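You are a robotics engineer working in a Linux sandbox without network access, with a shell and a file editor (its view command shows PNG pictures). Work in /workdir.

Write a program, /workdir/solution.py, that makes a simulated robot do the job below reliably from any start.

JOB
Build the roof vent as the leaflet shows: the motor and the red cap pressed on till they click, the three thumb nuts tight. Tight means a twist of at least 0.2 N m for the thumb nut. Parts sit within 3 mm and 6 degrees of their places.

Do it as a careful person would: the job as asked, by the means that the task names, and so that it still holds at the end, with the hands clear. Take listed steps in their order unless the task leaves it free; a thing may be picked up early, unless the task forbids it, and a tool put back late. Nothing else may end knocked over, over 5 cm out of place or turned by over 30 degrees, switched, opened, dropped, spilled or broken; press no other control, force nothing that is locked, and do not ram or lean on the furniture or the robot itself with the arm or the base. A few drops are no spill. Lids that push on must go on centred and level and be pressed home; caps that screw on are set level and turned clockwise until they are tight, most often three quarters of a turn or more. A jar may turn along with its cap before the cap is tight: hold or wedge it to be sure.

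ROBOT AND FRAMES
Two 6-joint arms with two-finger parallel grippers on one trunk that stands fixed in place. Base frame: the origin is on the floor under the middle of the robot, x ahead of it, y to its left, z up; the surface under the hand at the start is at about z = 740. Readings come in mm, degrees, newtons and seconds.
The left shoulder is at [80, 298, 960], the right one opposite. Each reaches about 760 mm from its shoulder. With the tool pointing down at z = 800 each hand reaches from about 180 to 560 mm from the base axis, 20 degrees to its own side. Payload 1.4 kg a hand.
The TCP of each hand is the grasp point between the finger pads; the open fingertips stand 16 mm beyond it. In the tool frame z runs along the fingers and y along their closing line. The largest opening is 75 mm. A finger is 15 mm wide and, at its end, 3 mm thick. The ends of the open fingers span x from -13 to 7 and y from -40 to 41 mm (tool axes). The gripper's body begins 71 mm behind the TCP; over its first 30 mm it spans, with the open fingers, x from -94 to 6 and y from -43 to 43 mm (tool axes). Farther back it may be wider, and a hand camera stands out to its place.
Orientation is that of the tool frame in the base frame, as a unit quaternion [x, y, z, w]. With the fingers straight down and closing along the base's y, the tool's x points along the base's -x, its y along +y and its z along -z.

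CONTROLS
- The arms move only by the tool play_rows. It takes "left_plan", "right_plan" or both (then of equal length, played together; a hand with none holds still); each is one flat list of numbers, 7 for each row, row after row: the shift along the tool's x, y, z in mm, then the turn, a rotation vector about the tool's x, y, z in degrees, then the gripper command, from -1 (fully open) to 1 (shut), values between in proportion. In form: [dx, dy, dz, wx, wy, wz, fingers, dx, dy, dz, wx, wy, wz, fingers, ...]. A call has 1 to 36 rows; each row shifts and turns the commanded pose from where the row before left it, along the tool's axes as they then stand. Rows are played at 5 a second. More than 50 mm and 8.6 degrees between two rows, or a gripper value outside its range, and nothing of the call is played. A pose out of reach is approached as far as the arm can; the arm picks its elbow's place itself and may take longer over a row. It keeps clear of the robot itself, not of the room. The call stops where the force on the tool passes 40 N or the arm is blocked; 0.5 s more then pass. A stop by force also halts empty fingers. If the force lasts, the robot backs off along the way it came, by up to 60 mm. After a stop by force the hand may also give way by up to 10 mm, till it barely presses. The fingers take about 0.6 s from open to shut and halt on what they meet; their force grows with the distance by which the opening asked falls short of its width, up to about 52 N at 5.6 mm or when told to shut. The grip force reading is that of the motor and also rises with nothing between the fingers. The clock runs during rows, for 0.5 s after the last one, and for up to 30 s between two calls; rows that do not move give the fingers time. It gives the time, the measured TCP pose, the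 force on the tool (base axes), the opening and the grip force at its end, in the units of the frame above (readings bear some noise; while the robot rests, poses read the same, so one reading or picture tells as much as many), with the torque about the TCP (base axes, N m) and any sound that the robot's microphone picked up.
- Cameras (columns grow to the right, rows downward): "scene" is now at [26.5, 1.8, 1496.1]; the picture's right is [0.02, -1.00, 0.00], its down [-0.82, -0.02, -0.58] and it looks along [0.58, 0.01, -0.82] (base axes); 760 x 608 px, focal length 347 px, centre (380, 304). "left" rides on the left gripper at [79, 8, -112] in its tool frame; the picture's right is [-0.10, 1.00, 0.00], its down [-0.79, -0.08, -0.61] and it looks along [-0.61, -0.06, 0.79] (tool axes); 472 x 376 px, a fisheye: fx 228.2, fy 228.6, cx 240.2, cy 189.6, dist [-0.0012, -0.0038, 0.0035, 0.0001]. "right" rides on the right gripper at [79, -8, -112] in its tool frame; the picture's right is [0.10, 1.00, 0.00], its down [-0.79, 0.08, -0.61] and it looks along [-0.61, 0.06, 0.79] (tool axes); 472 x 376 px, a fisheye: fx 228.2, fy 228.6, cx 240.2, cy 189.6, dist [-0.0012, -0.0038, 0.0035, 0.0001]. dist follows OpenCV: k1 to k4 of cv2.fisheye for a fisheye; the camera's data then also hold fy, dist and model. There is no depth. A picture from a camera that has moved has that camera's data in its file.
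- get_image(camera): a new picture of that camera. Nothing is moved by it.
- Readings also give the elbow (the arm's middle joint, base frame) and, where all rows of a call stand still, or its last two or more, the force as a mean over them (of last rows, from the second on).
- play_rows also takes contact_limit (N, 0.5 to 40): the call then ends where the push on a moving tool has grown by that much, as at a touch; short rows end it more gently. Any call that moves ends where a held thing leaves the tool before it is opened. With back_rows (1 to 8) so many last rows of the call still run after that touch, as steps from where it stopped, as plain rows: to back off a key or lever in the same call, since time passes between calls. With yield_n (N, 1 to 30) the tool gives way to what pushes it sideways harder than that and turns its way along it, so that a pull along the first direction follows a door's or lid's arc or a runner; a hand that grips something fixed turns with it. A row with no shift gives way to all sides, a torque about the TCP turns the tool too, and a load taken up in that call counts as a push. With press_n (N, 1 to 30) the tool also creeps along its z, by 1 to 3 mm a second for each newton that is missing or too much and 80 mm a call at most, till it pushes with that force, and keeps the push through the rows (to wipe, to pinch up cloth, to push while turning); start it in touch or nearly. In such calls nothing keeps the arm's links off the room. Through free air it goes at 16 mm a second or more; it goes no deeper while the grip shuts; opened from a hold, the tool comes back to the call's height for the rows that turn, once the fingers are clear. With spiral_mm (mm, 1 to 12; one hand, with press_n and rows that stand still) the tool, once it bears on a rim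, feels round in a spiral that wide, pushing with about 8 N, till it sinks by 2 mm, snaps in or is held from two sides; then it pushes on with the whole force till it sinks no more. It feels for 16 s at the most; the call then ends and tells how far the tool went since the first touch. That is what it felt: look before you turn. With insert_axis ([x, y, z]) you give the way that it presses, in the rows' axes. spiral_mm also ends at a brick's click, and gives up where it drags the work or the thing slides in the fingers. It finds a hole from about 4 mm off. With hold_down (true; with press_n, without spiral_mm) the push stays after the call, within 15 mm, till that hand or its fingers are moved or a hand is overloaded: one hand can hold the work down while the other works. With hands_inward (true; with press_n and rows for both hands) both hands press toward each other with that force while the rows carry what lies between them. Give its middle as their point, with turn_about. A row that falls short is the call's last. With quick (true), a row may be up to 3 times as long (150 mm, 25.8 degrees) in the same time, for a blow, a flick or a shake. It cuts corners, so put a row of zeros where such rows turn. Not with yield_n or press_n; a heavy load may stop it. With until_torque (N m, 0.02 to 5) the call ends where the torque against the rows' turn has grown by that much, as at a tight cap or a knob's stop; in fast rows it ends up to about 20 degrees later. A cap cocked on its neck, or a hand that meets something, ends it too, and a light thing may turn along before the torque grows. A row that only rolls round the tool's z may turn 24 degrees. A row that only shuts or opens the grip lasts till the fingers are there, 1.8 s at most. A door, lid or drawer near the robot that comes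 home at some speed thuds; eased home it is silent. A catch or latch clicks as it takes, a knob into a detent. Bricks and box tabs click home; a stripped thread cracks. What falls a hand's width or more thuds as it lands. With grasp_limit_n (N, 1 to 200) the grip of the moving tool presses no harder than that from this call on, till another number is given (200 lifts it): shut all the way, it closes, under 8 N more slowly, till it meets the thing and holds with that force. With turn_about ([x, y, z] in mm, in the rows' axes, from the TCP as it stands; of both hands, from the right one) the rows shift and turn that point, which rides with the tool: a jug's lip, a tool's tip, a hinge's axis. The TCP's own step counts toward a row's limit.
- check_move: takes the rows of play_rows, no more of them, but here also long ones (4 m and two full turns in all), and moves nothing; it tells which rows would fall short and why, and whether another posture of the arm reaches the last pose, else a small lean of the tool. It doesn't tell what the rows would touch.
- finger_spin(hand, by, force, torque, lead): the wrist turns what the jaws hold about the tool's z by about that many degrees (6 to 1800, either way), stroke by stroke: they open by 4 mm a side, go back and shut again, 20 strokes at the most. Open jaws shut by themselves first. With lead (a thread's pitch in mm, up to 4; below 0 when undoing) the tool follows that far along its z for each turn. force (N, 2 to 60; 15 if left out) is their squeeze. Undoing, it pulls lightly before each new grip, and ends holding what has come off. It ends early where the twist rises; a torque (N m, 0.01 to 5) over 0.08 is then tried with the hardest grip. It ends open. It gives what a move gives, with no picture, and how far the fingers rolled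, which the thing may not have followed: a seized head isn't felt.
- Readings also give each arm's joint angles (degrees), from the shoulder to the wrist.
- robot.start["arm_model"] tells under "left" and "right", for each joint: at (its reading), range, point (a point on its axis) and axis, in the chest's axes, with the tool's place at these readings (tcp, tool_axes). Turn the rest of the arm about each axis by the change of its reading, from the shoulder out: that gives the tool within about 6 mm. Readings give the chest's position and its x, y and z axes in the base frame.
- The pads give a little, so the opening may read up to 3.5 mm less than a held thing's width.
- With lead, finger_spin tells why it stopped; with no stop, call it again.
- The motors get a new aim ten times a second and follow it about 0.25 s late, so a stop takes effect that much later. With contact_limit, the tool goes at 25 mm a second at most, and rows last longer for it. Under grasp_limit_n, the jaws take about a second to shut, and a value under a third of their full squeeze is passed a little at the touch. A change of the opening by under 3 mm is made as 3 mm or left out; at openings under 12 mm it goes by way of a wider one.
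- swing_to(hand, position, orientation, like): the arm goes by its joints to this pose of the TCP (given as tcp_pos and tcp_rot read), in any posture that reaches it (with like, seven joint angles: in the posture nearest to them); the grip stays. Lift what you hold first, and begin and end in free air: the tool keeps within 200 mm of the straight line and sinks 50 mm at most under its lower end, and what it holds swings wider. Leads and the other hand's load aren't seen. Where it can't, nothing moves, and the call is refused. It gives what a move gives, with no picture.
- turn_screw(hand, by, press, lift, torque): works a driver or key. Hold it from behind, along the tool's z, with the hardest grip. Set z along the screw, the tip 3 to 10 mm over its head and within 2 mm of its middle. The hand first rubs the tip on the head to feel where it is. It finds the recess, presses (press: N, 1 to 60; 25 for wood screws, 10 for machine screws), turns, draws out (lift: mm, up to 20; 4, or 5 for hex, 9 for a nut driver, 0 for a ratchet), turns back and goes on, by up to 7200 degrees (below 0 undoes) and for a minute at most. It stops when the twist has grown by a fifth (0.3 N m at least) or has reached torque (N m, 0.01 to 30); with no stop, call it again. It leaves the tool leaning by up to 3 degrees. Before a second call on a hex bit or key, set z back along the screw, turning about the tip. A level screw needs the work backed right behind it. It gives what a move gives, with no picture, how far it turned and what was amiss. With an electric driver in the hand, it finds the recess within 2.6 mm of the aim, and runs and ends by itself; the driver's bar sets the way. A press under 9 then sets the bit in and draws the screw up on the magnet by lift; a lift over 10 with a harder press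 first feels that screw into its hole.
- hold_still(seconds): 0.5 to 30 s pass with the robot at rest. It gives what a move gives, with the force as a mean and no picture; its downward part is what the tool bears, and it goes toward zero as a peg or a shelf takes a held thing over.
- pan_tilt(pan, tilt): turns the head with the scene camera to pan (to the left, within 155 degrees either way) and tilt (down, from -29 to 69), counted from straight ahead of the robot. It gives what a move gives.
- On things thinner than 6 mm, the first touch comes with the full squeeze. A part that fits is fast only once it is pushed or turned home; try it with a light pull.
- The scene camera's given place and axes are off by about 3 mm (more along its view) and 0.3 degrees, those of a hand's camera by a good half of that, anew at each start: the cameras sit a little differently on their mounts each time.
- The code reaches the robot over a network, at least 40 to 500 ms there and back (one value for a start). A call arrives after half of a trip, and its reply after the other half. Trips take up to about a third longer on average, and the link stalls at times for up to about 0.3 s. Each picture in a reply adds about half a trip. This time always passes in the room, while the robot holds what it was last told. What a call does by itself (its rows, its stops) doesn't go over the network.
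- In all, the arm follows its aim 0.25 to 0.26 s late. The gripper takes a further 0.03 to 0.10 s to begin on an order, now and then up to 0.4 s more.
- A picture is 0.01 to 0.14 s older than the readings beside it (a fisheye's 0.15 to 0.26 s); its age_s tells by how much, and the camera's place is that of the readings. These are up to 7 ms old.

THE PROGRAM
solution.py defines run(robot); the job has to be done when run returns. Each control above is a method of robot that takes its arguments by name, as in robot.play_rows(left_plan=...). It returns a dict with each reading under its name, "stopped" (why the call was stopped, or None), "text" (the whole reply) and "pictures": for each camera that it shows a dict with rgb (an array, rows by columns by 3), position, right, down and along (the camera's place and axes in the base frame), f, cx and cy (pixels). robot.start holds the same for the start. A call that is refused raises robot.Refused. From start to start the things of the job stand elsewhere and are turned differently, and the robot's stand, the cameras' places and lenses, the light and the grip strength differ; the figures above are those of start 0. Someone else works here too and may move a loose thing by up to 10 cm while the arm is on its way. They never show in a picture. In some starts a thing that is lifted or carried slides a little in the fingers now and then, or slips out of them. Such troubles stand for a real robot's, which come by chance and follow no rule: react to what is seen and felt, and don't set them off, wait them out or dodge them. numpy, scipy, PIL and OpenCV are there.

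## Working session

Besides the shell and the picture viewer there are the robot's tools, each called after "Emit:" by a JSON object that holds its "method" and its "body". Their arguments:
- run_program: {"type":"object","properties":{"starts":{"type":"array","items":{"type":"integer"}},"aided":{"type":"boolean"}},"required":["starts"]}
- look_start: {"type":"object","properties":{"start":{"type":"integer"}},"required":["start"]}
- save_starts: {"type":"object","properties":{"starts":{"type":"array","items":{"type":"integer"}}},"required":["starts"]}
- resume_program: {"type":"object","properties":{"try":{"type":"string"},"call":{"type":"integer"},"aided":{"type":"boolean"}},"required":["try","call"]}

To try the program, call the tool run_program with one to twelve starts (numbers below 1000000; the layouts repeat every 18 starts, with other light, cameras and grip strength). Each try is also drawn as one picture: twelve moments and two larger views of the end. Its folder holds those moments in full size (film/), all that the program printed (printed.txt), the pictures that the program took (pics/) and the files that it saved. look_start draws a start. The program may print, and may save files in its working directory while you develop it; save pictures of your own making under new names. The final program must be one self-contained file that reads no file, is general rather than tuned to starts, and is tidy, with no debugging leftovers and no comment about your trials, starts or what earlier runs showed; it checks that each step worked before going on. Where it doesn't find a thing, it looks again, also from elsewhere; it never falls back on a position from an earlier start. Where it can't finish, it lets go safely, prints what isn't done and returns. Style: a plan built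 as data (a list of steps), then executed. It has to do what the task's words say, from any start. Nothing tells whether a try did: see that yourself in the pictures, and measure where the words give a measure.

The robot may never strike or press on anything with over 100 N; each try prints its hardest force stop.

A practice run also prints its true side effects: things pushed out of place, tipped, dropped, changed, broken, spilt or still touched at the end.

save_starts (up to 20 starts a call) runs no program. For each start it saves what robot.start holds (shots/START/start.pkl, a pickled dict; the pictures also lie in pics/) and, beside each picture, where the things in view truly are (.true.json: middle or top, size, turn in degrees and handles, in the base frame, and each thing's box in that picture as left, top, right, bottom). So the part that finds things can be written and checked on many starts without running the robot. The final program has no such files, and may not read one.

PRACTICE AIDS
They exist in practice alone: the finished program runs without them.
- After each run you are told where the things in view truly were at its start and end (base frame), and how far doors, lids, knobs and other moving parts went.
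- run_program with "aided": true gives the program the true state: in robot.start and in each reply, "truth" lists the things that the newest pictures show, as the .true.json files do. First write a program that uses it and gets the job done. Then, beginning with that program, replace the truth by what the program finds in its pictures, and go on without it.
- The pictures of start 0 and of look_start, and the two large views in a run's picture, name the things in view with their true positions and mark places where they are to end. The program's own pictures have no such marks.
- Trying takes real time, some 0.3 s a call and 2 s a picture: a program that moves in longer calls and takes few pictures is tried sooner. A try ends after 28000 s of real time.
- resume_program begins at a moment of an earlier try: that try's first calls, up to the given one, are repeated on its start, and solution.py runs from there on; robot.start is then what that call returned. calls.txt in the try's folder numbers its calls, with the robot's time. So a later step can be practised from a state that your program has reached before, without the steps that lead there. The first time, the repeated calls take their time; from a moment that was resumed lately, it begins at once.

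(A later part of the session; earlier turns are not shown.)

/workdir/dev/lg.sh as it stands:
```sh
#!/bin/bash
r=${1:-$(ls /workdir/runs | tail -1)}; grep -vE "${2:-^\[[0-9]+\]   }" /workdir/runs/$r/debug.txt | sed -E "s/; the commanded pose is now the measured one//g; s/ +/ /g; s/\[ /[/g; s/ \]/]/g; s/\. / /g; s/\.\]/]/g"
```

Emit:
{"method": "run_program", "body": {"starts": [144,146,147,148,149,151,152,156,157,160,161,168], "aided": true}}

```text
start 144: the program ran to its end; ended at 1858 s after 778 calls; force stops 0; side effects: none; picture: runs/031_start144/film.png
truly, at the start (base frame, mm): fan wheel middle [627.0, 190.0, 752.0], turned -73.0 degrees; fly screen middle [667.0, 397.0, 764.0], turned -61.0 degrees; vent dome middle [559.0, -236.0, 768.0], turned -93.0 degrees; spacer sleeve middle [479.0, 293.0, 777.0], turned -80.0 degrees; spacer sleeve middle [488.0, 244.0, 777.0], turned -80.0 degrees; spacer sleeve middle [496.0, 195.0, 777.0], turned -80.0 degrees; fan motor middle [467.0, 344.0, 786.0], turned -80.0 degrees; shaft cap middle [411.0, 334.0, 761.0], turned -80.0 degrees; thumb nut middle [424.0, 284.0, 759.0], turned -80.0 degrees; thumb nut middle [432.0, 235.0, 759.0], turned -80.0 degrees; thumb nut middle [441.0, 185.0, 759.0], turned -80.0 degrees; parts board middle [456.0, 264.0, 752.0], turned -80.0 degrees
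truly, at the end (base frame, mm): fly screen middle [580.0, 1.0, 820.0], turned -110.0 degrees; vent dome middle [580.0, 0.0, 854.0], turned -90.0 degrees; spacer sleeve middle [540.0, -66.0, 821.0], turned -116.0 degrees; thumb nut middle [540.0, -67.0, 857.0], turned -143.0 degrees; thumb nut middle [540.0, 67.0, 857.0], turned -126.0 degrees; thumb nut middle [656.0, 0.0, 857.0], turned -132.0 degrees; parts board middle [454.0, 264.0, 752.0], turned -80.0 degrees
The roof vent is built.

start 146: the program ran to its end; ended at 933 s after 435 calls; force stops 0; side effects: none; picture: runs/031_start146/film.png
truly, at the start (base frame, mm): fan wheel middle [639.0, 223.0, 752.0], turned -90.0 degrees; fly screen middle [631.0, 372.0, 764.0], turned -77.0 degrees; vent dome middle [504.0, -244.0, 768.0], turned -72.0 degrees; spacer sleeve middle [509.0, 304.0, 777.0], turned -92.0 degrees; spacer sleeve middle [507.0, 254.0, 777.0], turned -92.0 degrees; spacer sleeve middle [506.0, 204.0, 777.0], turned -92.0 degrees; fan motor middle [507.0, 356.0, 786.0], turned -92.0 degrees; shaft cap middle [451.0, 358.0, 761.0], turned -92.0 degrees; thumb nut middle [453.0, 306.0, 759.0], turned -92.0 degrees; thumb nut middle [451.0, 256.0, 759.0], turned -92.0 degrees; thumb nut middle [450.0, 206.0, 759.0], turned -92.0 degrees; parts board middle [480.0, 280.0, 752.0], turned -92.0 degrees
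truly, at the end (base frame, mm): fly screen middle [580.0, 1.0, 820.0], turned -123.0 degrees; vent dome middle [578.0, 0.0, 854.0], turned -90.0 degrees; spacer sleeve middle [540.0, -66.0, 821.0], turned -129.0 degrees; thumb nut middle [452.0, 306.0, 759.0], turned -92.0 degrees; thumb nut middle [451.0, 256.0, 759.0], turned -92.0 degrees; parts board middle [479.0, 280.0, 752.0], turned -92.0 degrees
nut 0: the jaws do not find the nut on its stud; trying again
nut 0: the thumb nut is nowhere to be seen; trying again
nut 0: the thumb nut is nowhere to be seen; trying again
nut 0: the thumb nut is nowhere to be seen; trying again
nut 0: the thumb nut is nowhere to be seen; trying again
nut 0: the thumb nut is nowhere to be seen; trying again
nut 0: the thumb nut is nowhere to be seen; trying again
Stopped: the thumb nut is nowhere to be seen. Not done: nut 0, nut 1, nut 2.

start 147: the program ran to its end; ended at 1628 s after 719 calls; force stops 0; side effects: none; picture: runs/031_start147/film.png
truly, at the start (base frame, mm): fan wheel middle [667.0, 208.0, 752.0], turned -80.0 degrees; fly screen middle [611.0, 362.0, 764.0], turned -78.0 degrees; vent dome middle [561.0, -284.0, 768.0], turned -88.0 degrees; spacer sleeve middle [494.0, 260.0, 777.0], turned -89.0 degrees; spacer sleeve middle [495.0, 210.0, 777.0], turned -89.0 degrees; spacer sleeve middle [495.0, 160.0, 777.0], turned -89.0 degrees; fan motor middle [489.0, 312.0, 786.0], turned -89.0 degrees; shaft cap middle [434.0, 311.0, 761.0], turned -89.0 degrees; thumb nut middle [438.0, 259.0, 759.0], turned -89.0 degrees; thumb nut middle [439.0, 209.0, 759.0], turned -89.0 degrees; thumb nut middle [439.0, 159.0, 759.0], turned -89.0 degrees; parts board middle [466.0, 235.0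, 752.0], turned -89.0 degrees
truly, at the end (base frame, mm): fly screen middle [580.0, 1.0, 820.0], turned -100.0 degrees; vent dome middle [579.0, -1.0, 854.0], turned -90.0 degrees; spacer sleeve middle [541.0, -67.0, 821.0], turned -120.0 degrees; spacer sleeve middle [473.0, 184.0, 758.0], turned -40.0 degrees; thumb nut middle [540.0, -67.0, 857.0], turned -120.0 degrees; thumb nut middle [540.0, 67.0, 856.0], turned -83.0 degrees; thumb nut middle [656.0, 0.0, 857.0], turned -120.0 degrees; parts board middle [464.0, 235.0, 752.0], turned -89.0 degrees
sleeve 1: the sleeve slipped out of the fingers; trying again
The roof vent is built.

start 148: the program ran to its end; ended at 1665 s after 693 calls; force stops 0; side effects: none; picture: runs/031_start148/film.png
truly, at the start (base frame, mm): fan wheel middle [561.0, 177.0, 752.0], turned -113.0 degrees; fly screen middle [577.0, 393.0, 764.0], turned -60.0 degrees; vent dome middle [548.0, -307.0, 768.0], turned -63.0 degrees; spacer sleeve middle [441.0, 290.0, 777.0], turned -91.0 degrees; spacer sleeve middle [440.0, 240.0, 777.0], turned -91.0 degrees; spacer sleeve middle [439.0, 190.0, 777.0], turned -91.0 degrees; fan motor middle [438.0, 343.0, 786.0], turned -91.0 degrees; shaft cap middle [382.0, 344.0, 761.0], turned -91.0 degrees; thumb nut middle [385.0, 292.0, 759.0], turned -91.0 degrees; thumb nut middle [384.0, 242.0, 759.0], turned -91.0 degrees; thumb nut middle [383.0, 192.0, 759.0], turned -91.0 degrees; parts board middle [413.0, 266.0, 752.0], turned -91.0 degrees
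truly, at the end (base frame, mm): fly screen middle [580.0, 1.0, 820.0], turned -107.0 degrees; vent dome middle [579.0, -1.0, 854.0], turned -90.0 degrees; spacer sleeve middle [540.0, -67.0, 821.0], turned -123.0 degrees; thumb nut middle [541.0, -67.0, 857.0], turned -149.0 degrees; thumb nut middle [540.0, 67.0, 857.0], turned -126.0 degrees; thumb nut middle [656.0, 0.0, 857.0], turned -118.0 degrees; parts board middle [410.0, 266.0, 752.0], turned -91.0 degrees
sleeve 1: the sleeve slipped out of the fingers; trying again
The roof vent is built.

start 149: the program ran to its end; ended at 1678 s after 731 calls; force stops 0; side effects: none; picture: runs/031_start149/film.png
truly, at the start (base frame, mm): fan wheel middle [701.0, 193.0, 752.0], turned -115.0 degrees; fly screen middle [713.0, 383.0, 764.0], turned -51.0 degrees; vent dome middle [513.0, -255.0, 768.0], turned -111.0 degrees; spacer sleeve middle [438.0, 264.0, 777.0], turned -61.0 degrees; spacer sleeve middle [463.0, 221.0, 777.0], turned -61.0 degrees; spacer sleeve middle [487.0, 177.0, 777.0], turned -61.0 degrees; fan motor middle [409.0, 308.0, 786.0], turned -61.0 degrees; shaft cap middle [361.0, 280.0, 761.0], turned -61.0 degrees; thumb nut middle [389.0, 237.0, 759.0], turned -61.0 degrees; thumb nut middle [414.0, 193.0, 759.0], turned -61.0 degrees; thumb nut middle [438.0, 150.0, 759.0], turned -61.0 degrees; parts board middle [426.0, 229.0, 752.0], turned -61.0 degrees
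truly, at the end (base frame, mm): fly screen middle [581.0, 1.0, 820.0], turned -89.0 degrees; vent dome middle [579.0, 0.0, 854.0], turned -90.0 degrees; spacer sleeve middle [540.0, -67.0, 821.0], turned -101.0 degrees; thumb nut middle [540.0, -67.0, 857.0], turned -108.0 degrees; thumb nut middle [540.0, 67.0, 857.0], turned -88.0 degrees; thumb nut middle [656.0, 0.0, 857.0], turned -88.0 degrees; parts board middle [424.0, 229.0, 752.0], turned -61.0 degrees
The roof vent is built.

start 151: the program ran to its end; ended at 1662 s after 675 calls; force stops 0; side effects: none; picture: runs/031_start151/film.png
truly, at the start (base frame, mm): fan wheel middle [621.0, 217.0, 752.0], turned -107.0 degrees; fly screen middle [705.0, 368.0, 764.0], turned -102.0 degrees; vent dome middle [506.0, -245.0, 768.0], turned -79.0 degrees; spacer sleeve middle [444.0, 258.0, 777.0], turned -116.0 degrees; spacer sleeve middle [422.0, 213.0, 777.0], turned -116.0 degrees; spacer sleeve middle [401.0, 168.0, 777.0], turned -116.0 degrees; fan motor middle [463.0, 306.0, 786.0], turned -116.0 degrees; shaft cap middle [412.0, 331.0, 761.0], turned -116.0 degrees; thumb nut middle [394.0, 282.0, 759.0], turned -116.0 degrees; thumb nut middle [372.0, 237.0, 759.0], turned -116.0 degrees; thumb nut middle [350.0, 192.0, 759.0], turned -116.0 degrees; parts board middle [408.0, 247.0, 752.0], turned -116.0 degrees
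truly, at the end (base frame, mm): fly screen middle [580.0, 1.0, 820.0], turned -148.0 degrees; vent dome middle [578.0, 0.0, 854.0], turned -90.0 degrees; spacer sleeve middle [540.0, -67.0, 821.0], turned -150.0 degrees; thumb nut middle [541.0, -66.0, 857.0], turned -178.0 degrees; thumb nut middle [540.0, 67.0, 857.0], turned -158.0 degrees; thumb nut middle [656.0, 0.0, 857.0], turned -123.0 degrees; parts board middle [407.0, 247.0, 752.0], turned -115.0 degrees
The roof vent is built.

start 152: the program ran to its end; ended at 1568 s after 676 calls; force stops 0; side effects: none; picture: runs/031_start152/film.png
truly, at the start (base frame, mm): fan wheel middle [668.0, 184.0, 752.0], turned -87.0 degrees; fly screen middle [702.0, 356.0, 764.0], turned -77.0 degrees; vent dome middle [533.0, -286.0, 768.0], turned -109.0 degrees; spacer sleeve middle [536.0, 294.0, 777.0], turned -99.0 degrees; spacer sleeve middle [529.0, 244.0, 777.0], turned -99.0 degrees; spacer sleeve middle [521.0, 195.0, 777.0], turned -99.0 degrees; fan motor middle [540.0, 346.0, 786.0], turned -99.0 degrees; shaft cap middle [485.0, 354.0, 761.0], turned -99.0 degrees; thumb nut middle [481.0, 302.0, 759.0], turned -99.0 degrees; thumb nut middle [473.0, 253.0, 759.0], turned -99.0 degrees; thumb nut middle [466.0, 204.0, 759.0], turned -99.0 degrees
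truly, at the end (base frame, mm): fly screen middle [580.0, 1.0, 820.0], turned -108.0 degrees; vent dome middle [579.0, 0.0, 854.0], turned -90.0 degrees; spacer sleeve middle [540.0, -66.0, 821.0], turned -136.0 degrees; thumb nut middle [540.0, -67.0, 857.0], turned -166.0 degrees; thumb nut middle [540.0, 67.0, 857.0], turned -147.0 degrees; thumb nut middle [656.0, 0.0, 857.0], turned -140.0 degrees; parts board middle [502.0, 274.0, 752.0], turned -99.0 degrees
The roof vent is built.

start 156: the program ran to its end; ended at 1645 s after 704 calls; force stops 0; side effects: none; picture: runs/031_start156/film.png
truly, at the start (base frame, mm): fan wheel middle [552.0, 223.0, 752.0], turned -102.0 degrees; fly screen middle [785.0, 354.0, 764.0], turned -78.0 degrees; vent dome middle [549.0, -275.0, 768.0], turned -60.0 degrees; spacer sleeve middle [425.0, 289.0, 777.0], turned -79.0 degrees; spacer sleeve middle [435.0, 240.0, 777.0], turned -79.0 degrees; spacer sleeve middle [444.0, 191.0, 777.0], turned -79.0 degrees; fan motor middle [411.0, 339.0, 786.0], turned -79.0 degrees; shaft cap middle [356.0, 328.0, 761.0], turned -79.0 degrees; thumb nut middle [370.0, 278.0, 759.0], turned -79.0 degrees; thumb nut middle [380.0, 229.0, 759.0], turned -79.0 degrees; thumb nut middle [390.0, 180.0, 759.0], turned -79.0 degrees; parts board middle [402.0, 259.0, 752.0], turned -79.0 degrees
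truly, at the end (base frame, mm): fly screen middle [580.0, 1.0, 820.0], turned -106.0 degrees; vent dome middle [580.0, 1.0, 854.0], turned -90.0 degrees; spacer sleeve middle [540.0, -66.0, 821.0], turned -134.0 degrees; thumb nut middle [541.0, -66.0, 857.0], turned -105.0 degrees; thumb nut middle [540.0, 67.0, 857.0], turned -113.0 degrees; thumb nut middle [656.0, 0.0, 857.0], turned -100.0 degrees; parts board middle [401.0, 259.0, 752.0], turned -79.0 degrees
The roof vent is built.

start 157: the program ran to its end; ended at 1845 s after 712 calls; force stops 0; side effects: none; picture: runs/031_start157/film.png
truly, at the start (base frame, mm): fan wheel middle [620.0, 295.0, 752.0], turned -83.0 degrees; fly screen middle [706.0, 477.0, 764.0], turned -94.0 degrees; vent dome middle [538.0, -199.0, 768.0], turned -67.0 degrees; spacer sleeve middle [435.0, 270.0, 777.0], turned -125.0 degrees; spacer sleeve middle [407.0, 229.0, 777.0], turned -125.0 degrees; spacer sleeve middle [378.0, 188.0, 777.0], turned -125.0 degrees; fan motor middle [462.0, 315.0, 786.0], turned -125.0 degrees; shaft cap middle [416.0, 347.0, 761.0], turned -125.0 degrees; thumb nut middle [390.0, 302.0, 759.0], turned -125.0 degrees; thumb nut middle [361.0, 261.0, 759.0], turned -125.0 degrees; thumb nut middle [332.0, 220.0, 759.0], turned -125.0 degrees; parts board middle [398.0, 265.0, 752.0], turned -125.0 degrees
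truly, at the end (base frame, mm): fly screen middle [580.0, 101.0, 820.0], turned -157.0 degrees; vent dome middle [579.0, 100.0, 854.0], turned -90.0 degrees; spacer sleeve middle [540.0, 33.0, 821.0], turned -125.0 degrees; thumb nut middle [540.0, 34.0, 857.0], turned -176.0 degrees; thumb nut middle [540.0, 167.0, 857.0], turned -131.0 degrees; thumb nut middle [656.0, 100.0, 857.0], turned -116.0 degrees; parts board middle [398.0, 266.0, 752.0], turned -125.0 degrees
The roof vent is built.

start 160: the program ran to its end; ended at 1703 s after 723 calls; force stops 0; side effects: none; picture: runs/031_start160/film.png
truly, at the start (base frame, mm): fan wheel middle [678.0, 180.0, 752.0], turned -101.0 degrees; fly screen middle [740.0, 376.0, 764.0], turned -98.0 degrees; vent dome middle [516.0, -308.0, 768.0], turned -84.0 degrees; spacer sleeve middle [493.0, 218.0, 777.0], turned -121.0 degrees; spacer sleeve middle [467.0, 175.0, 777.0], turned -121.0 degrees; spacer sleeve middle [441.0, 132.0, 777.0], turned -121.0 degrees; fan motor middle [516.0, 264.0, 786.0], turned -121.0 degrees; shaft cap middle [468.0, 293.0, 761.0], turned -121.0 degrees; thumb nut middle [444.0, 246.0, 759.0], turned -121.0 degrees; thumb nut middle [419.0, 203.0, 759.0], turned -121.0 degrees; thumb nut middle [393.0, 160.0, 759.0], turned -121.0 degrees; parts board middle [456.0, 210.0, 752.0], turned -121.0 degrees
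truly, at the end (base frame, mm): fly screen middle [580.0, 1.0, 820.0], turned -155.0 degrees; vent dome middle [578.0, 0.0, 854.0], turned -90.0 degrees; spacer sleeve middle [540.0, -66.0, 821.0], turned -110.0 degrees; thumb nut middle [541.0, -66.0, 857.0], turned 175.0 degrees; thumb nut middle [540.0, 67.0, 857.0], turned -165.0 degrees; thumb nut middle [656.0, 0.0, 857.0], turned -177.0 degrees; parts board middle [454.0, 210.0, 752.0], turned -121.0 degrees
The roof vent is built.

start 161: the program ran to its end; ended at 1859 s after 665 calls; force stops 0; side effects: none; picture: runs/031_start161/film.png
truly, at the start (base frame, mm): fan wheel middle [673.0, 218.0, 752.0], turned -120.0 degrees; fly screen middle [705.0, 378.0, 764.0], turned -103.0 degrees; vent dome middle [526.0, -302.0, 768.0], turned -88.0 degrees; spacer sleeve middle [493.0, 305.0, 777.0], turned -76.0 degrees; spacer sleeve middle [505.0, 256.0, 777.0], turned -76.0 degrees; spacer sleeve middle [517.0, 208.0, 777.0], turned -76.0 degrees; fan motor middle [477.0, 354.0, 786.0], turned -76.0 degrees; shaft cap middle [423.0, 341.0, 761.0], turned -76.0 degrees; thumb nut middle [439.0, 291.0, 759.0], turned -76.0 degrees; thumb nut middle [451.0, 243.0, 759.0], turned -76.0 degrees; thumb nut middle [463.0, 194.0, 759.0], turned -76.0 degrees; parts board middle [472.0, 274.0, 752.0], turned -76.0 degrees
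truly, at the end (base frame, mm): fly screen middle [579.0, 2.0, 820.0], turned -140.0 degrees; vent dome middle [580.0, 1.0, 854.0], turned -90.0 degrees; spacer sleeve middle [540.0, -66.0, 821.0], turned -101.0 degrees; thumb nut middle [541.0, -66.0, 857.0], turned -133.0 degrees; thumb nut middle [540.0, 67.0, 857.0], turned -116.0 degrees; thumb nut middle [656.0, 0.0, 857.0], turned -109.0 degrees; parts board middle [470.0, 274.0, 752.0], turned -76.0 degrees
The roof vent is built.

start 168: the program ran to its end; ended at 1335 s after 615 calls; force stops 0; side effects: none; picture: runs/031_start168/film.png
truly, at the start (base frame, mm): fan wheel middle [659.0, 207.0, 752.0], turned -86.0 degrees; fly screen middle [685.0, 367.0, 764.0], turned -58.0 degrees; vent dome middle [514.0, -282.0, 768.0], turned -113.0 degrees; spacer sleeve middle [538.0, 280.0, 777.0], turned -92.0 degrees; spacer sleeve middle [536.0, 230.0, 777.0], turned -92.0 degrees; spacer sleeve middle [534.0, 180.0, 777.0], turned -92.0 degrees; fan motor middle [536.0, 332.0, 786.0], turned -92.0 degrees; shaft cap middle [480.0, 334.0, 761.0], turned -92.0 degrees; thumb nut middle [482.0, 282.0, 759.0], turned -92.0 degrees; thumb nut middle [480.0, 232.0, 759.0], turned -92.0 degrees; thumb nut middle [478.0, 182.0, 759.0], turned -92.0 degrees; parts board middle [509.0, 256.0, 752.0], turned -92.0 degrees
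truly, at the end (base frame, mm): fly screen middle [580.0, 2.0, 820.0], turned -93.0 degrees; vent dome middle [580.0, 1.0, 854.0], turned -90.0 degrees; spacer sleeve middle [540.0, -66.0, 821.0], turned -127.0 degrees; spacer sleeve middle [540.0, 67.0, 821.0], turned -144.0 degrees; thumb nut middle [480.0, 282.0, 759.0], turned -92.0 degrees; thumb nut middle [498.0, 260.0, 766.0], turned 142.0 degrees; thumb nut middle [656.0, 0.0, 857.0], turned -127.0 degrees; parts board middle [507.0, 255.0, 752.0], turned -93.0 degrees
wheel: the left arm cannot reach there; trying again
nut 1: the thumb nut slipped out of the fingers; trying again
nut 1: no hand reaches both the thumb nut and its seat; trying again
nut 1: no hand reaches both the thumb nut and its seat; trying again
nut 1: no hand reaches both the thumb nut and its seat; trying again
nut 1: no hand reaches both the thumb nut and its seat; trying again
nut 1: no hand reaches both the thumb nut and its seat; trying again
nut 1: no hand reaches both the thumb nut and its seat; trying again
Stopped: no hand reaches both the thumb nut and its seat. Not done: nut 1, nut 2.
```

```bash
cd /workdir; for s in 147 148; do echo == $s; dev/lg.sh 031_start$s '  pulse' | awk '/STEP sleeve 1/,/STEP sleeve 2/' | cut -c1-170 | sed -n '4,48p' | grep -vE "  ?(grips|trim|present|align|dip)"; done | head -75
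```

```text
== 147
[164] move l to [462 208 901] err [-0.1 0.5 1] eq [-0.1 -0.3 0.2 -0.2 -0.1 -0.2] F [0 -1 0] gap 74.6
[165] M44 l[-0.2 -0.4 0][-0.3 0 -0] sleeve 1[0 0 0][-0 -0 0] 0.88/33 parts board[2.2 0.1 0][0 0 -0.4] 0.99/88 vent 0.92/237 g2
[166] move l to [489 208 826] err [-0.7 0.2 -0.3] eq [-0 -0.1 0.2 -0.1 -0.1 0.1] F [-1 0 1] gap 74.6
[167] M45 l[-0.3 -0.1 -0][-0.1 0 -0.1] sleeve 1[0 -0.2 -0.1][0.1 0 0] 0.91/55 parts board[-0.5 -0.2 0][0 0 0.1] 0.96/94 vent 0.81/213 g2
[168] move l to [489 207 799] err [-0.1 0.4 -0.3] eq [-0.1 -0 0.2 -0.3 -0.2 0] F [0 -1 0] gap 39.6
[169] M46 l[-0.2 0.1 -0][-0 -0 0] sleeve 1[0.1 -0.1 0.1][-0 -0.1 0] 0.90/62 parts board[-0.1 -0 0][0 0 -0] 0.90/123 vent 0.78/209 g2
[171] jaws (0, 40, 7) gap 13.1 grip 36.3 F [0 0 0]
[172] move l to [488 207 820] err [0.6 0.4 0.1] eq [-0.1 0 0.1 -0.3 -0 -0] F [0 0 0] gap 13.0
[173] !! play_rows stopped in row 8 (left hand): the held thing left the tool ['heard: thud']
[173] RECOVER sleeve 1 Lost('the sleeve slipped out of the fingers') ['carry_out', 'install', 'present', 'travel', 'move', 'play']
[173] SNAP rec173 t 320.7
[175] jaws (12.0,) gap 12.0 grip 0.0 F [-1 0 1]
[176] move r to [519 -98 905] err [1 -0.9 -0.5] eq [-0.2 0.2 -0 -0.3 -0.3 0.1] F [1 -1 -1] gap 75.0
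[177] move l to [519 92 905] err [-0.8 -0.6 -0.3] eq [0.1 -0.1 0.1 0.1 0.2 0.1] F [-1 0 -1] gap 12.0
[179] M47 l[-0.4 0.4 0.4][-0 0.1 0] r[0.4 -0.7 0.6][-0.1 -0.1 0] sleeve 1[-1.4 -1.9 -0.2][1.4 -0.7 -0.1] 0.46/59 vent 0.87/519 g2
[179] INSPECT sleeve 1 True [2.3 55.3] seat 55 TRUE [474 184 18] y-40 t90 f9
[179] STEP sleeve 2
== 148
[178] move l to [417 234 901] err [-0.1 -0 0.8] eq [-0.1 -0.2 0 0.1 -0.2 0] F [0 -1 0] gap 75.1
[179] M48 l[0 -1.3 0][-0.3 -0 -0.2] sleeve 1[0.1 -0.1 -0][0.1 0 0] 0.76/33 parts board[-0.2 1.5 0][0 0 -0.2] 1.00/92 vent 0.93/197 g2
[180] move l to [442 238 826] err [-0.1 1 -0.4] eq [-0.1 0.1 -0.1 0.1 0.1 -0.1] F [-1 0 0] gap 75.1
[181] M49 l[-0.2 -0.3 0.1][-0.2 0.1 0] sleeve 1[-0 -0.1 -0][0 -0 0] 0.91/53 parts board[0.1 -0.6 0][0 0 0] 0.96/102 vent 0.75/150 g2
[182] move l to [442 236 799] err [-0.6 0.8 -0.5] eq [-0.1 0 -0 0.2 0.1 -0.1] F [-1 1 -1] gap 39.1
[183] M50 l[-0 0 -0.1][-0 0 0] sleeve 1[-0.1 -0.1 0][0 -0.1 0] 0.97/60 parts board[0.1 -0.2 0][0 0 -0] 0.96/112 vent 0.89/155 g2
[185] jaws (0, 40, 7) gap 12.9 grip 35.3 F [0 0 0]
[186] move l to [442 237 820] err [0.1 -0.5 -0.3] eq [0.1 0.1 0 -0.2 0.1 0] F [0 0 0] gap 12.9
[187] !! play_rows stopped in row 8 (left hand): the held thing left the tool ['heard: thud']
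[187] RECOVER sleeve 1 Lost('the sleeve slipped out of the fingers') ['carry_out', 'install', 'present', 'travel', 'move', 'play']
[187] SNAP rec187 t 350.3
[189] jaws (12.0,) gap 11.9 grip 0.0 F [-1 0 1]
[190] move r to [528 -98 905] err [-0.6 -0.2 -0.8] eq [0.1 -0 0.1 0 0.3 0.2] F [1 -1 0] gap 75.1
[191] move l to [529 92 905] err [-0.6 0.2 -1.4] eq [0 0 0.2 -0 0.2 0] F [-2 0 0] gap 11.9
[193] M51 l[0.1 0.8 0.3][-0 0 0.1] r[0.3 -1.6 0.1][-0 0.1 -0.2] sleeve 1[1 -0.3 1.2][0.3 0.4 0] 0.31/59 vent 0.91/516 g2
[193] INSPECT sleeve 1 False [1 56.7] seat 55 TRUE [656 0 81] y-97 t0 f56
[194] move l to [240 450 1000] err [0.2 -1.2 -0.1] eq [0.1 0.1 -0 0.2 -0.3 -0.2] F [0 1 1] gap 11.9
[195] move r to [241 -450 1000] err [-1.9 1.5 1.5] eq [0.2 -0 -0.3 0.9 0.3 0.1] F [-1 -1 0] gap 75.1
[197] SURVEY sleeve 1 [457 210 752] 2 0.71
[198] move l to [434 221 901] err [0.4 0.3 -1.1] eq [-0.2 0.2 0.1 -0.3 -0.2 0] F [-1 0 0] gap 75.1
[199] M52 l[-0.2 -0.5 0.4][-0.1 0 -0] sleeve 1[-0.6 1.2 0][0 0 0.1] 0.79/33 vent 0.90/178 g2
[200] move l to [456 212 826] err [-1.1 -0.2 -0.2] eq [0 -0.2 0.4 -0.3 -0 0.2] F [0 0 0] gap 75.1
[201] M53 l[-0.1 0.5 0][-0 0 0.1] sleeve 1[2.6 -2.2 0][0 0 -0.1] 0.86/51 vent 0.84/134 g2
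[202] move l to [459 209 799] err [-0.4 -0.4 -0.2] eq [-0.1 -0 0.1 -0.1 -0.3 -0] F [0 0 1] gap 39.1
[203] M54 l[-0.2 -0.1 -0.1][0 0 -0.1] sleeve 1[0.1 0.2 0][0 0 -0.2] 1.00/59 vent 0.90/125 g2
[206] jaws (0, 40, 7) gap 12.9 grip 34.6 F [0 -1 -1]
[207] move l to [459 209 821] err [-0.3 -0.6 -0.1] eq [0.1 0 -0.1 0.1 0 0] F [0 0 1] gap 12.9
[208] move l to [545 63 919] err [-0.6 0.8 -3.3] eq [-0 0.2 0.4 -0.2 0.1 0.1] F [-1 0 0] gap 12.9
[209] move r to [401 -7 942] err [-0.9 0.3 -2.3] eq [0.1 0.3 -0.1 0.3 0 0.2] F [1 -1 -1] gap 75.1
[211] M55 l[0.6 1.5 -0][0 0 0.1] r[-0.7 0.1 0.1][-0.2 -0 0.1] sleeve 1[-0.2 0.3 0.7][-0.2 0 0.2] 0.64/58 vent 0.90/539 g1
[211] sight foot [0.5 2 131.2] ax [-0 -0.01] F [0 0 0] gap 12.9 TRUE [541 68 156] y-115 t1 f131
[215] M56 l[0 -0 0.3][-0 -0 -0] r[-0.2 0.1 0.1][-0 -0 -0] sleeve 1[-0.2 0.1 0.1][-0.4 -0.2 0.3] 0.72/58 vent 0.92/543 g1
[215] sight foot [0.4 -0.1 121] ax [0.01 -0] F [0 -2 0] gap 12.9 TRUE [541 66 146] y-115 t1 f121
[217] wiggle[] foot [-1 1.4 103] ax [0.03 -0.01] F [3 -1 1] gap 12.9 
[219] M57 l[0 -0.8 0.4][-0.1 -0.2 -0] r[-0.1 0.2 -0][-0 -0 -0] sleeve 1[-0.4 -0.3 0.2][0.1 -0.7 0] 0.70/57 vent 0.92/535 g3
[219] sight foot [-0.8 0.1 103.5] ax [0.03 -0] F [3 -1 1] gap 12.9 TRUE [541 66 129] y-116 t2 f103
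```

```bash
cd /workdir; dev/lg.sh 031_start168 '  pulse' | awk '/STEP nut 1/,/END/' | cut -c1-170 | sed -n '4,30p'; echo; dev/lg.sh 031_start146 '  pulse' | awk '/STEP nut 0/,/END/' | cut -c1-170 | sed -n '12,62p' | grep -vE "  ?(grips|trim|present|align)"
```

```text
[535] grips l 34 [(-9, 48, 1), (-14, 48, 1)]
[536] move l to [453 236 925] err [-0.2 2.7 -0.2] eq [-0.4 -0.1 0.1 0 -0 0.1] F [-1 1 0] gap 74.9
[537] M131 l[0.1 -0.2 -0.4][-0.1 0 0.1] nut 1[0.2 -0.3 -0][0.1 0 0] 0.92/24 parts board[-0.6 -2.2 0][0 0 -0.2] 0.99/144 vent 0.97/120 g2
[537] stroke l 65 [(22, 48, 1), (-74, 48, 1)]
[537] grips l 34 [(-10, 48, 1), (-14, 48, 1)]
[538] move l to [477 229 802] err [-1.1 1.5 -1.9] eq [-0.2 0.2 0 0.2 0.1 0.1] F [1 -1 0] gap 74.9
[539] M132 l[-0.7 -0.7 -0.4][-0 0.1 -0.1] nut 1[0.1 0.1 0.1][0.2 -0.1 0] 0.59/46 parts board[1.1 -0.6 0][0 0 -0.1] 0.96/160 vent 0.90/99 g2
[540] move l to [478 229 775] err [1.4 0.9 1.6] eq [-0.2 -0.2 -0.2 0.2 -0.1 0.1] F [0 0 1] gap 52.6
[541] M133 l[-0.1 -0.5 0.3][0 0 -0.1] nut 1[-0.1 -0.4 -0.3][0 -0 -0] 0.70/46 parts board[0.1 -0.5 0][0 0 -0.1] 0.94/140 vent 0.13/47 g2
[543] trim True 2 [0.1 0.5 0.3] [-0.2 0.4 -0.2]
[544] jaws (0, 40, 7) gap 25.7 grip 35.0 F [-1 -1 0]
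[545] move l to [478 229 797] err [2.4 -0.1 2.1] eq [-0 -0 -0.5 0.4 0 -0] F [1 -1 -1] gap 25.7
[546] move r to [240 -450 1000] err [-1.1 0.5 -0.5] eq [-0 -0.4 0.5 -0.2 -0 -0.3] F [0 0 0] gap 38.2
[547] !! play_rows stopped in row 7 (left hand): the held thing left the tool ['heard: thud']
[547] RECOVER nut 1 Lost('the thumb nut slipped out of the fingers') ['carry_out', 'install', 'present', 'travel', 'move', 'play']
[547] SNAP rec547 t 1109.6
[549] jaws (12.0,) gap 12.1 grip 0.0 F [0 0 0]
[550] jaws (50.2,) gap 50.3 grip 0.0 F [1 -1 1]
[551] move l to [530 91 905] err [-1.1 0.9 -2.2] eq [-0 0 0.3 0 0.3 0.3] F [0 0 0] gap 12.1
[552] move r to [530 -99 905] err [-3.4 0.5 -3.2] eq [0.3 -0.4 1.2 -0.7 0.4 -0] F [0 0 -1] gap 50.3
[554] M134 l[0.3 0.2 0.7][0.1 -0.1 0.1] r[-0.2 0 1][0.1 0.1 -0] nut 1[0 0 0][0 0 0] 0.00/52 vent 0.98/342 g2
[554] INSPECT nut 1 False [0 116.3] seat 110.3 TRUE [656 0 117] y-127 t0 f110
[555] move l to [240 450 1000] err [0.2 -0.2 1.4] eq [-0 -0.4 0.1 -0.2 -0 0.5] F [0 0 0] gap 12.1
[556] move r to [240 -450 999] err [-1.9 -0.3 -0.1] eq [-0.3 -0.5 0.4 -0.2 0 -0] F [-1 1 0] gap 50.3
[558] SURVEY nut 1 [440 158 740] -2 0.08
[558] SURVEY nut 1 [769 -6 740] 4 0.95
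[558] stroke l 65 [(22, 48, 1), (-74, 48, 1)]

[269] M70 l[-0.5 0.1 -0.4][0.1 0.1 -0] nut 0[0.2 -0 -0][-0 -0.1 -0] 0.63/38 parts board[0.6 -0.1 0][0 0 -0.3] 0.81/110 vent 0.22/77 g2
[271] jaws (0, 40, 7) gap 25.5 grip 32.5 F [-1 0 -1]
[272] move l to [437 206 797] err [-2.5 0.3 -3.2] eq [0.1 0.3 0.1 0.2 0 -0] F [0 1 0] gap 25.5
[273] move r to [240 -450 1000] err [0.2 0.9 0.9] eq [0.1 -0.1 -0.1 0.2 -0 0.1] F [0 -1 0] gap 43.7
[274] move l to [645 1 897] err [-1.9 1.7 -5] eq [-0.1 0.2 0.3 0.4 -0.1 0.1] F [2 0 0] gap 25.5
[275] move r to [542 -138 944] err [1.2 -0.2 1.6] eq [-0.1 0.1 -0.5 0.2 -0.1 0] F [0 0 -1] gap 74.7
[277] M71 l[0.2 0.3 -0][0.1 -0.1 -0] r[0.2 -0.5 0.6][-0 -0 -0.1] nut 0[3.1 0.2 -5][0 -0 -0] 0.74/57 vent 0.93/182 g2
[277] SLID [3.1 0.2 -5] [0 -0 -0]
[277] sight foot [-7.5 4.2 132.3] ax [0.01 -0.01] F [1 0 0] gap 25.5 TRUE [653 2 140] y-99 t1 f132
[278] move l to [650 -1 884] err [-2.1 1.8 -6.7] eq [-0.1 0.4 0.2 0.5 -0.1 -0] F [1 0 1] gap 25.5
[287] M72 l[0.5 0.9 -0.3][0 0 0.1] r[-0 0 0.1][-0 -0 0] nut 0[-0.2 -0 0.4][0 -0 -0] 0.65/54 vent 0.96/178 g2
[287] sight foot [1.6 0.3 121.7] ax [-0 -0] F [0 -1 0] gap 25.5 TRUE [662 -2 129] y-99 t0 f122
[288] dip[5.9] foot [1.2 1.5 117.5] ax [0.01 -0.01] F [-2 1 0] gap 25.5 
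[289] wiggle[] foot [0.6 0.4 115] ax [0.01 -0.01] F [0 -1 5] gap 25.5 
[291] M73 l[2.2 -0.9 0.2][-1.2 -0 1.2] r[-0.1 0.1 0.1][0 0 0] nut 0[-0.2 0 0.3][0 -0 -0] 0.61/54 vent 0.99/168 g3
[291] sight foot [3.3 -1 115.2] ax [0.01 0.01] F [0 -1 5] gap 25.5 TRUE [661 -2 126] y-99 t1 f118
[291] stroke l 38 [(3, 53, 1), (-57, 53, 1)]
[292] thread foot [3.4 0.2 116.3] ax [0.02 0.01] F [-8 2 0] gap 25.5 
[293] jaws (38.5,) gap 38.4 grip 0.1 F [1 -1 0]
[295] M74 l[-0.3 -1 0.4][0 -0.1 -0.1] r[-0 0 0.1][-0 0 0] nut 0[-0.4 -0.4 -1][-0.2 -0.6 -0] 0.28/60 vent 0.95/183 g2
[295] INSPECT nut 0 True [0.6 115.3] seat 110.3 TRUE [664 -7 121] y-125 t37 f105
[295] stroke l 38 [(3, 53, 1), (-57, 53, 1)]
[296] move r to [240 -450 1000] err [-0.1 0.6 0.4] eq [0.1 -0.3 0.2 -0.1 0 0.1] F [-1 0 0] gap 74.7
[297] SEEN thumb nut [722 13 748] yaw -71.0 tilt 180
[298] M75 l[1.3 0.8 -0.2][-0.1 -0.1 0.2] nut 0[0 0 0][0 0 0] 0.00/0 vent 0.00/0 
[300] STROKE None gap 21.5 grip 0.1 T 0.07 F [-5 1 -1] z 135.6 nut 115.3 TRUE [722 13 8] y-71 t180 f0 t 590.2
[302] M76 l[1.3 1.2 -0][-0.1 -0.1 0.2] nut 0[0 0 0][0 0 0] 0.00/0 vent 0.00/0 
[304] STROKE None gap 21.5 grip 0.1 T 0.06 F [-7 3 0] z 137.3 nut 115.3 TRUE [722 13 8] y-71 t180 f0 t 599.1
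[307] M77 l[1.3 0.9 0.1][-0.1 -0.1 0.2] nut 0[0 0 0][0 0 0] 0.00/0 vent 0.00/0 
[309] STROKE None gap 21.5 grip 0.1 T 0.06 F [-5 3 0] z 135.1 nut 115.3 TRUE [722 13 8] y-71 t180 f0 t 609.4
[311] M78 l[0.9 0.7 -0][-0.1 -0.1 0.1] nut 0[0 0 0][0 0 0] 0.00/0 vent 0.00/0 
[312] STROKE None gap 21.5 grip 0.1 T 0.1 F [-7 2 0] z 138.1 nut 115.3 TRUE [722 13 8] y-71 t180 f0 t 617.9
[312] RECOVER nut 0 Lost('the jaws do not find the nut on its stud') ['carry_out', 'screw_down']
[312] SNAP rec312 t 617.9
[313] jaws (33.5,) gap 33.4 grip 0.0 F [-3 1 0]
[314] move l to [519 94 905] err [1.1 -0.6 0.7] eq [-0.1 0.2 -0.3 -0 -0.4 -0.1] F [-1 0 -1] gap 33.4
[315] move r to [520 -97 905] err [0.1 -2.4 -0.8] eq [-0.2 -0.2 0.5 -0.5 0.2 0.3] F [-3 -1 0] gap 74.7
[317] M79 l[0.4 0.5 0.5][-0 -0 0] r[0.8 -1.4 0.6][-0.2 -0.1 -0.3] nut 0[0 0 0][0 0 0] 0.00/43 vent 0.97/350 g2
[317] INSPECT nut 0 False [0 116.3] seat 110.3 TRUE [722 13 8] y-71 t180 f0
[318] move l to [240 450 1000] err [0.9 -0.7 0.2] eq [0.2 0 -0 -0 0 0.4] F [0 0 0] gap 33.4
[319] move r to [241 -449 1000] err [-0.2 0.9 -0.2] eq [0.2 -0.3 0.3 -0.1 0.2 0.1] F [0 0 0] gap 74.7
[321] SURVEY nut 0 [614 135 740] -4 0.00
[321] SURVEY nut 0 [407 276 740] 2 0.11
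[323] SURVEY nut 0 [764 -154 740] -2 0.03
```

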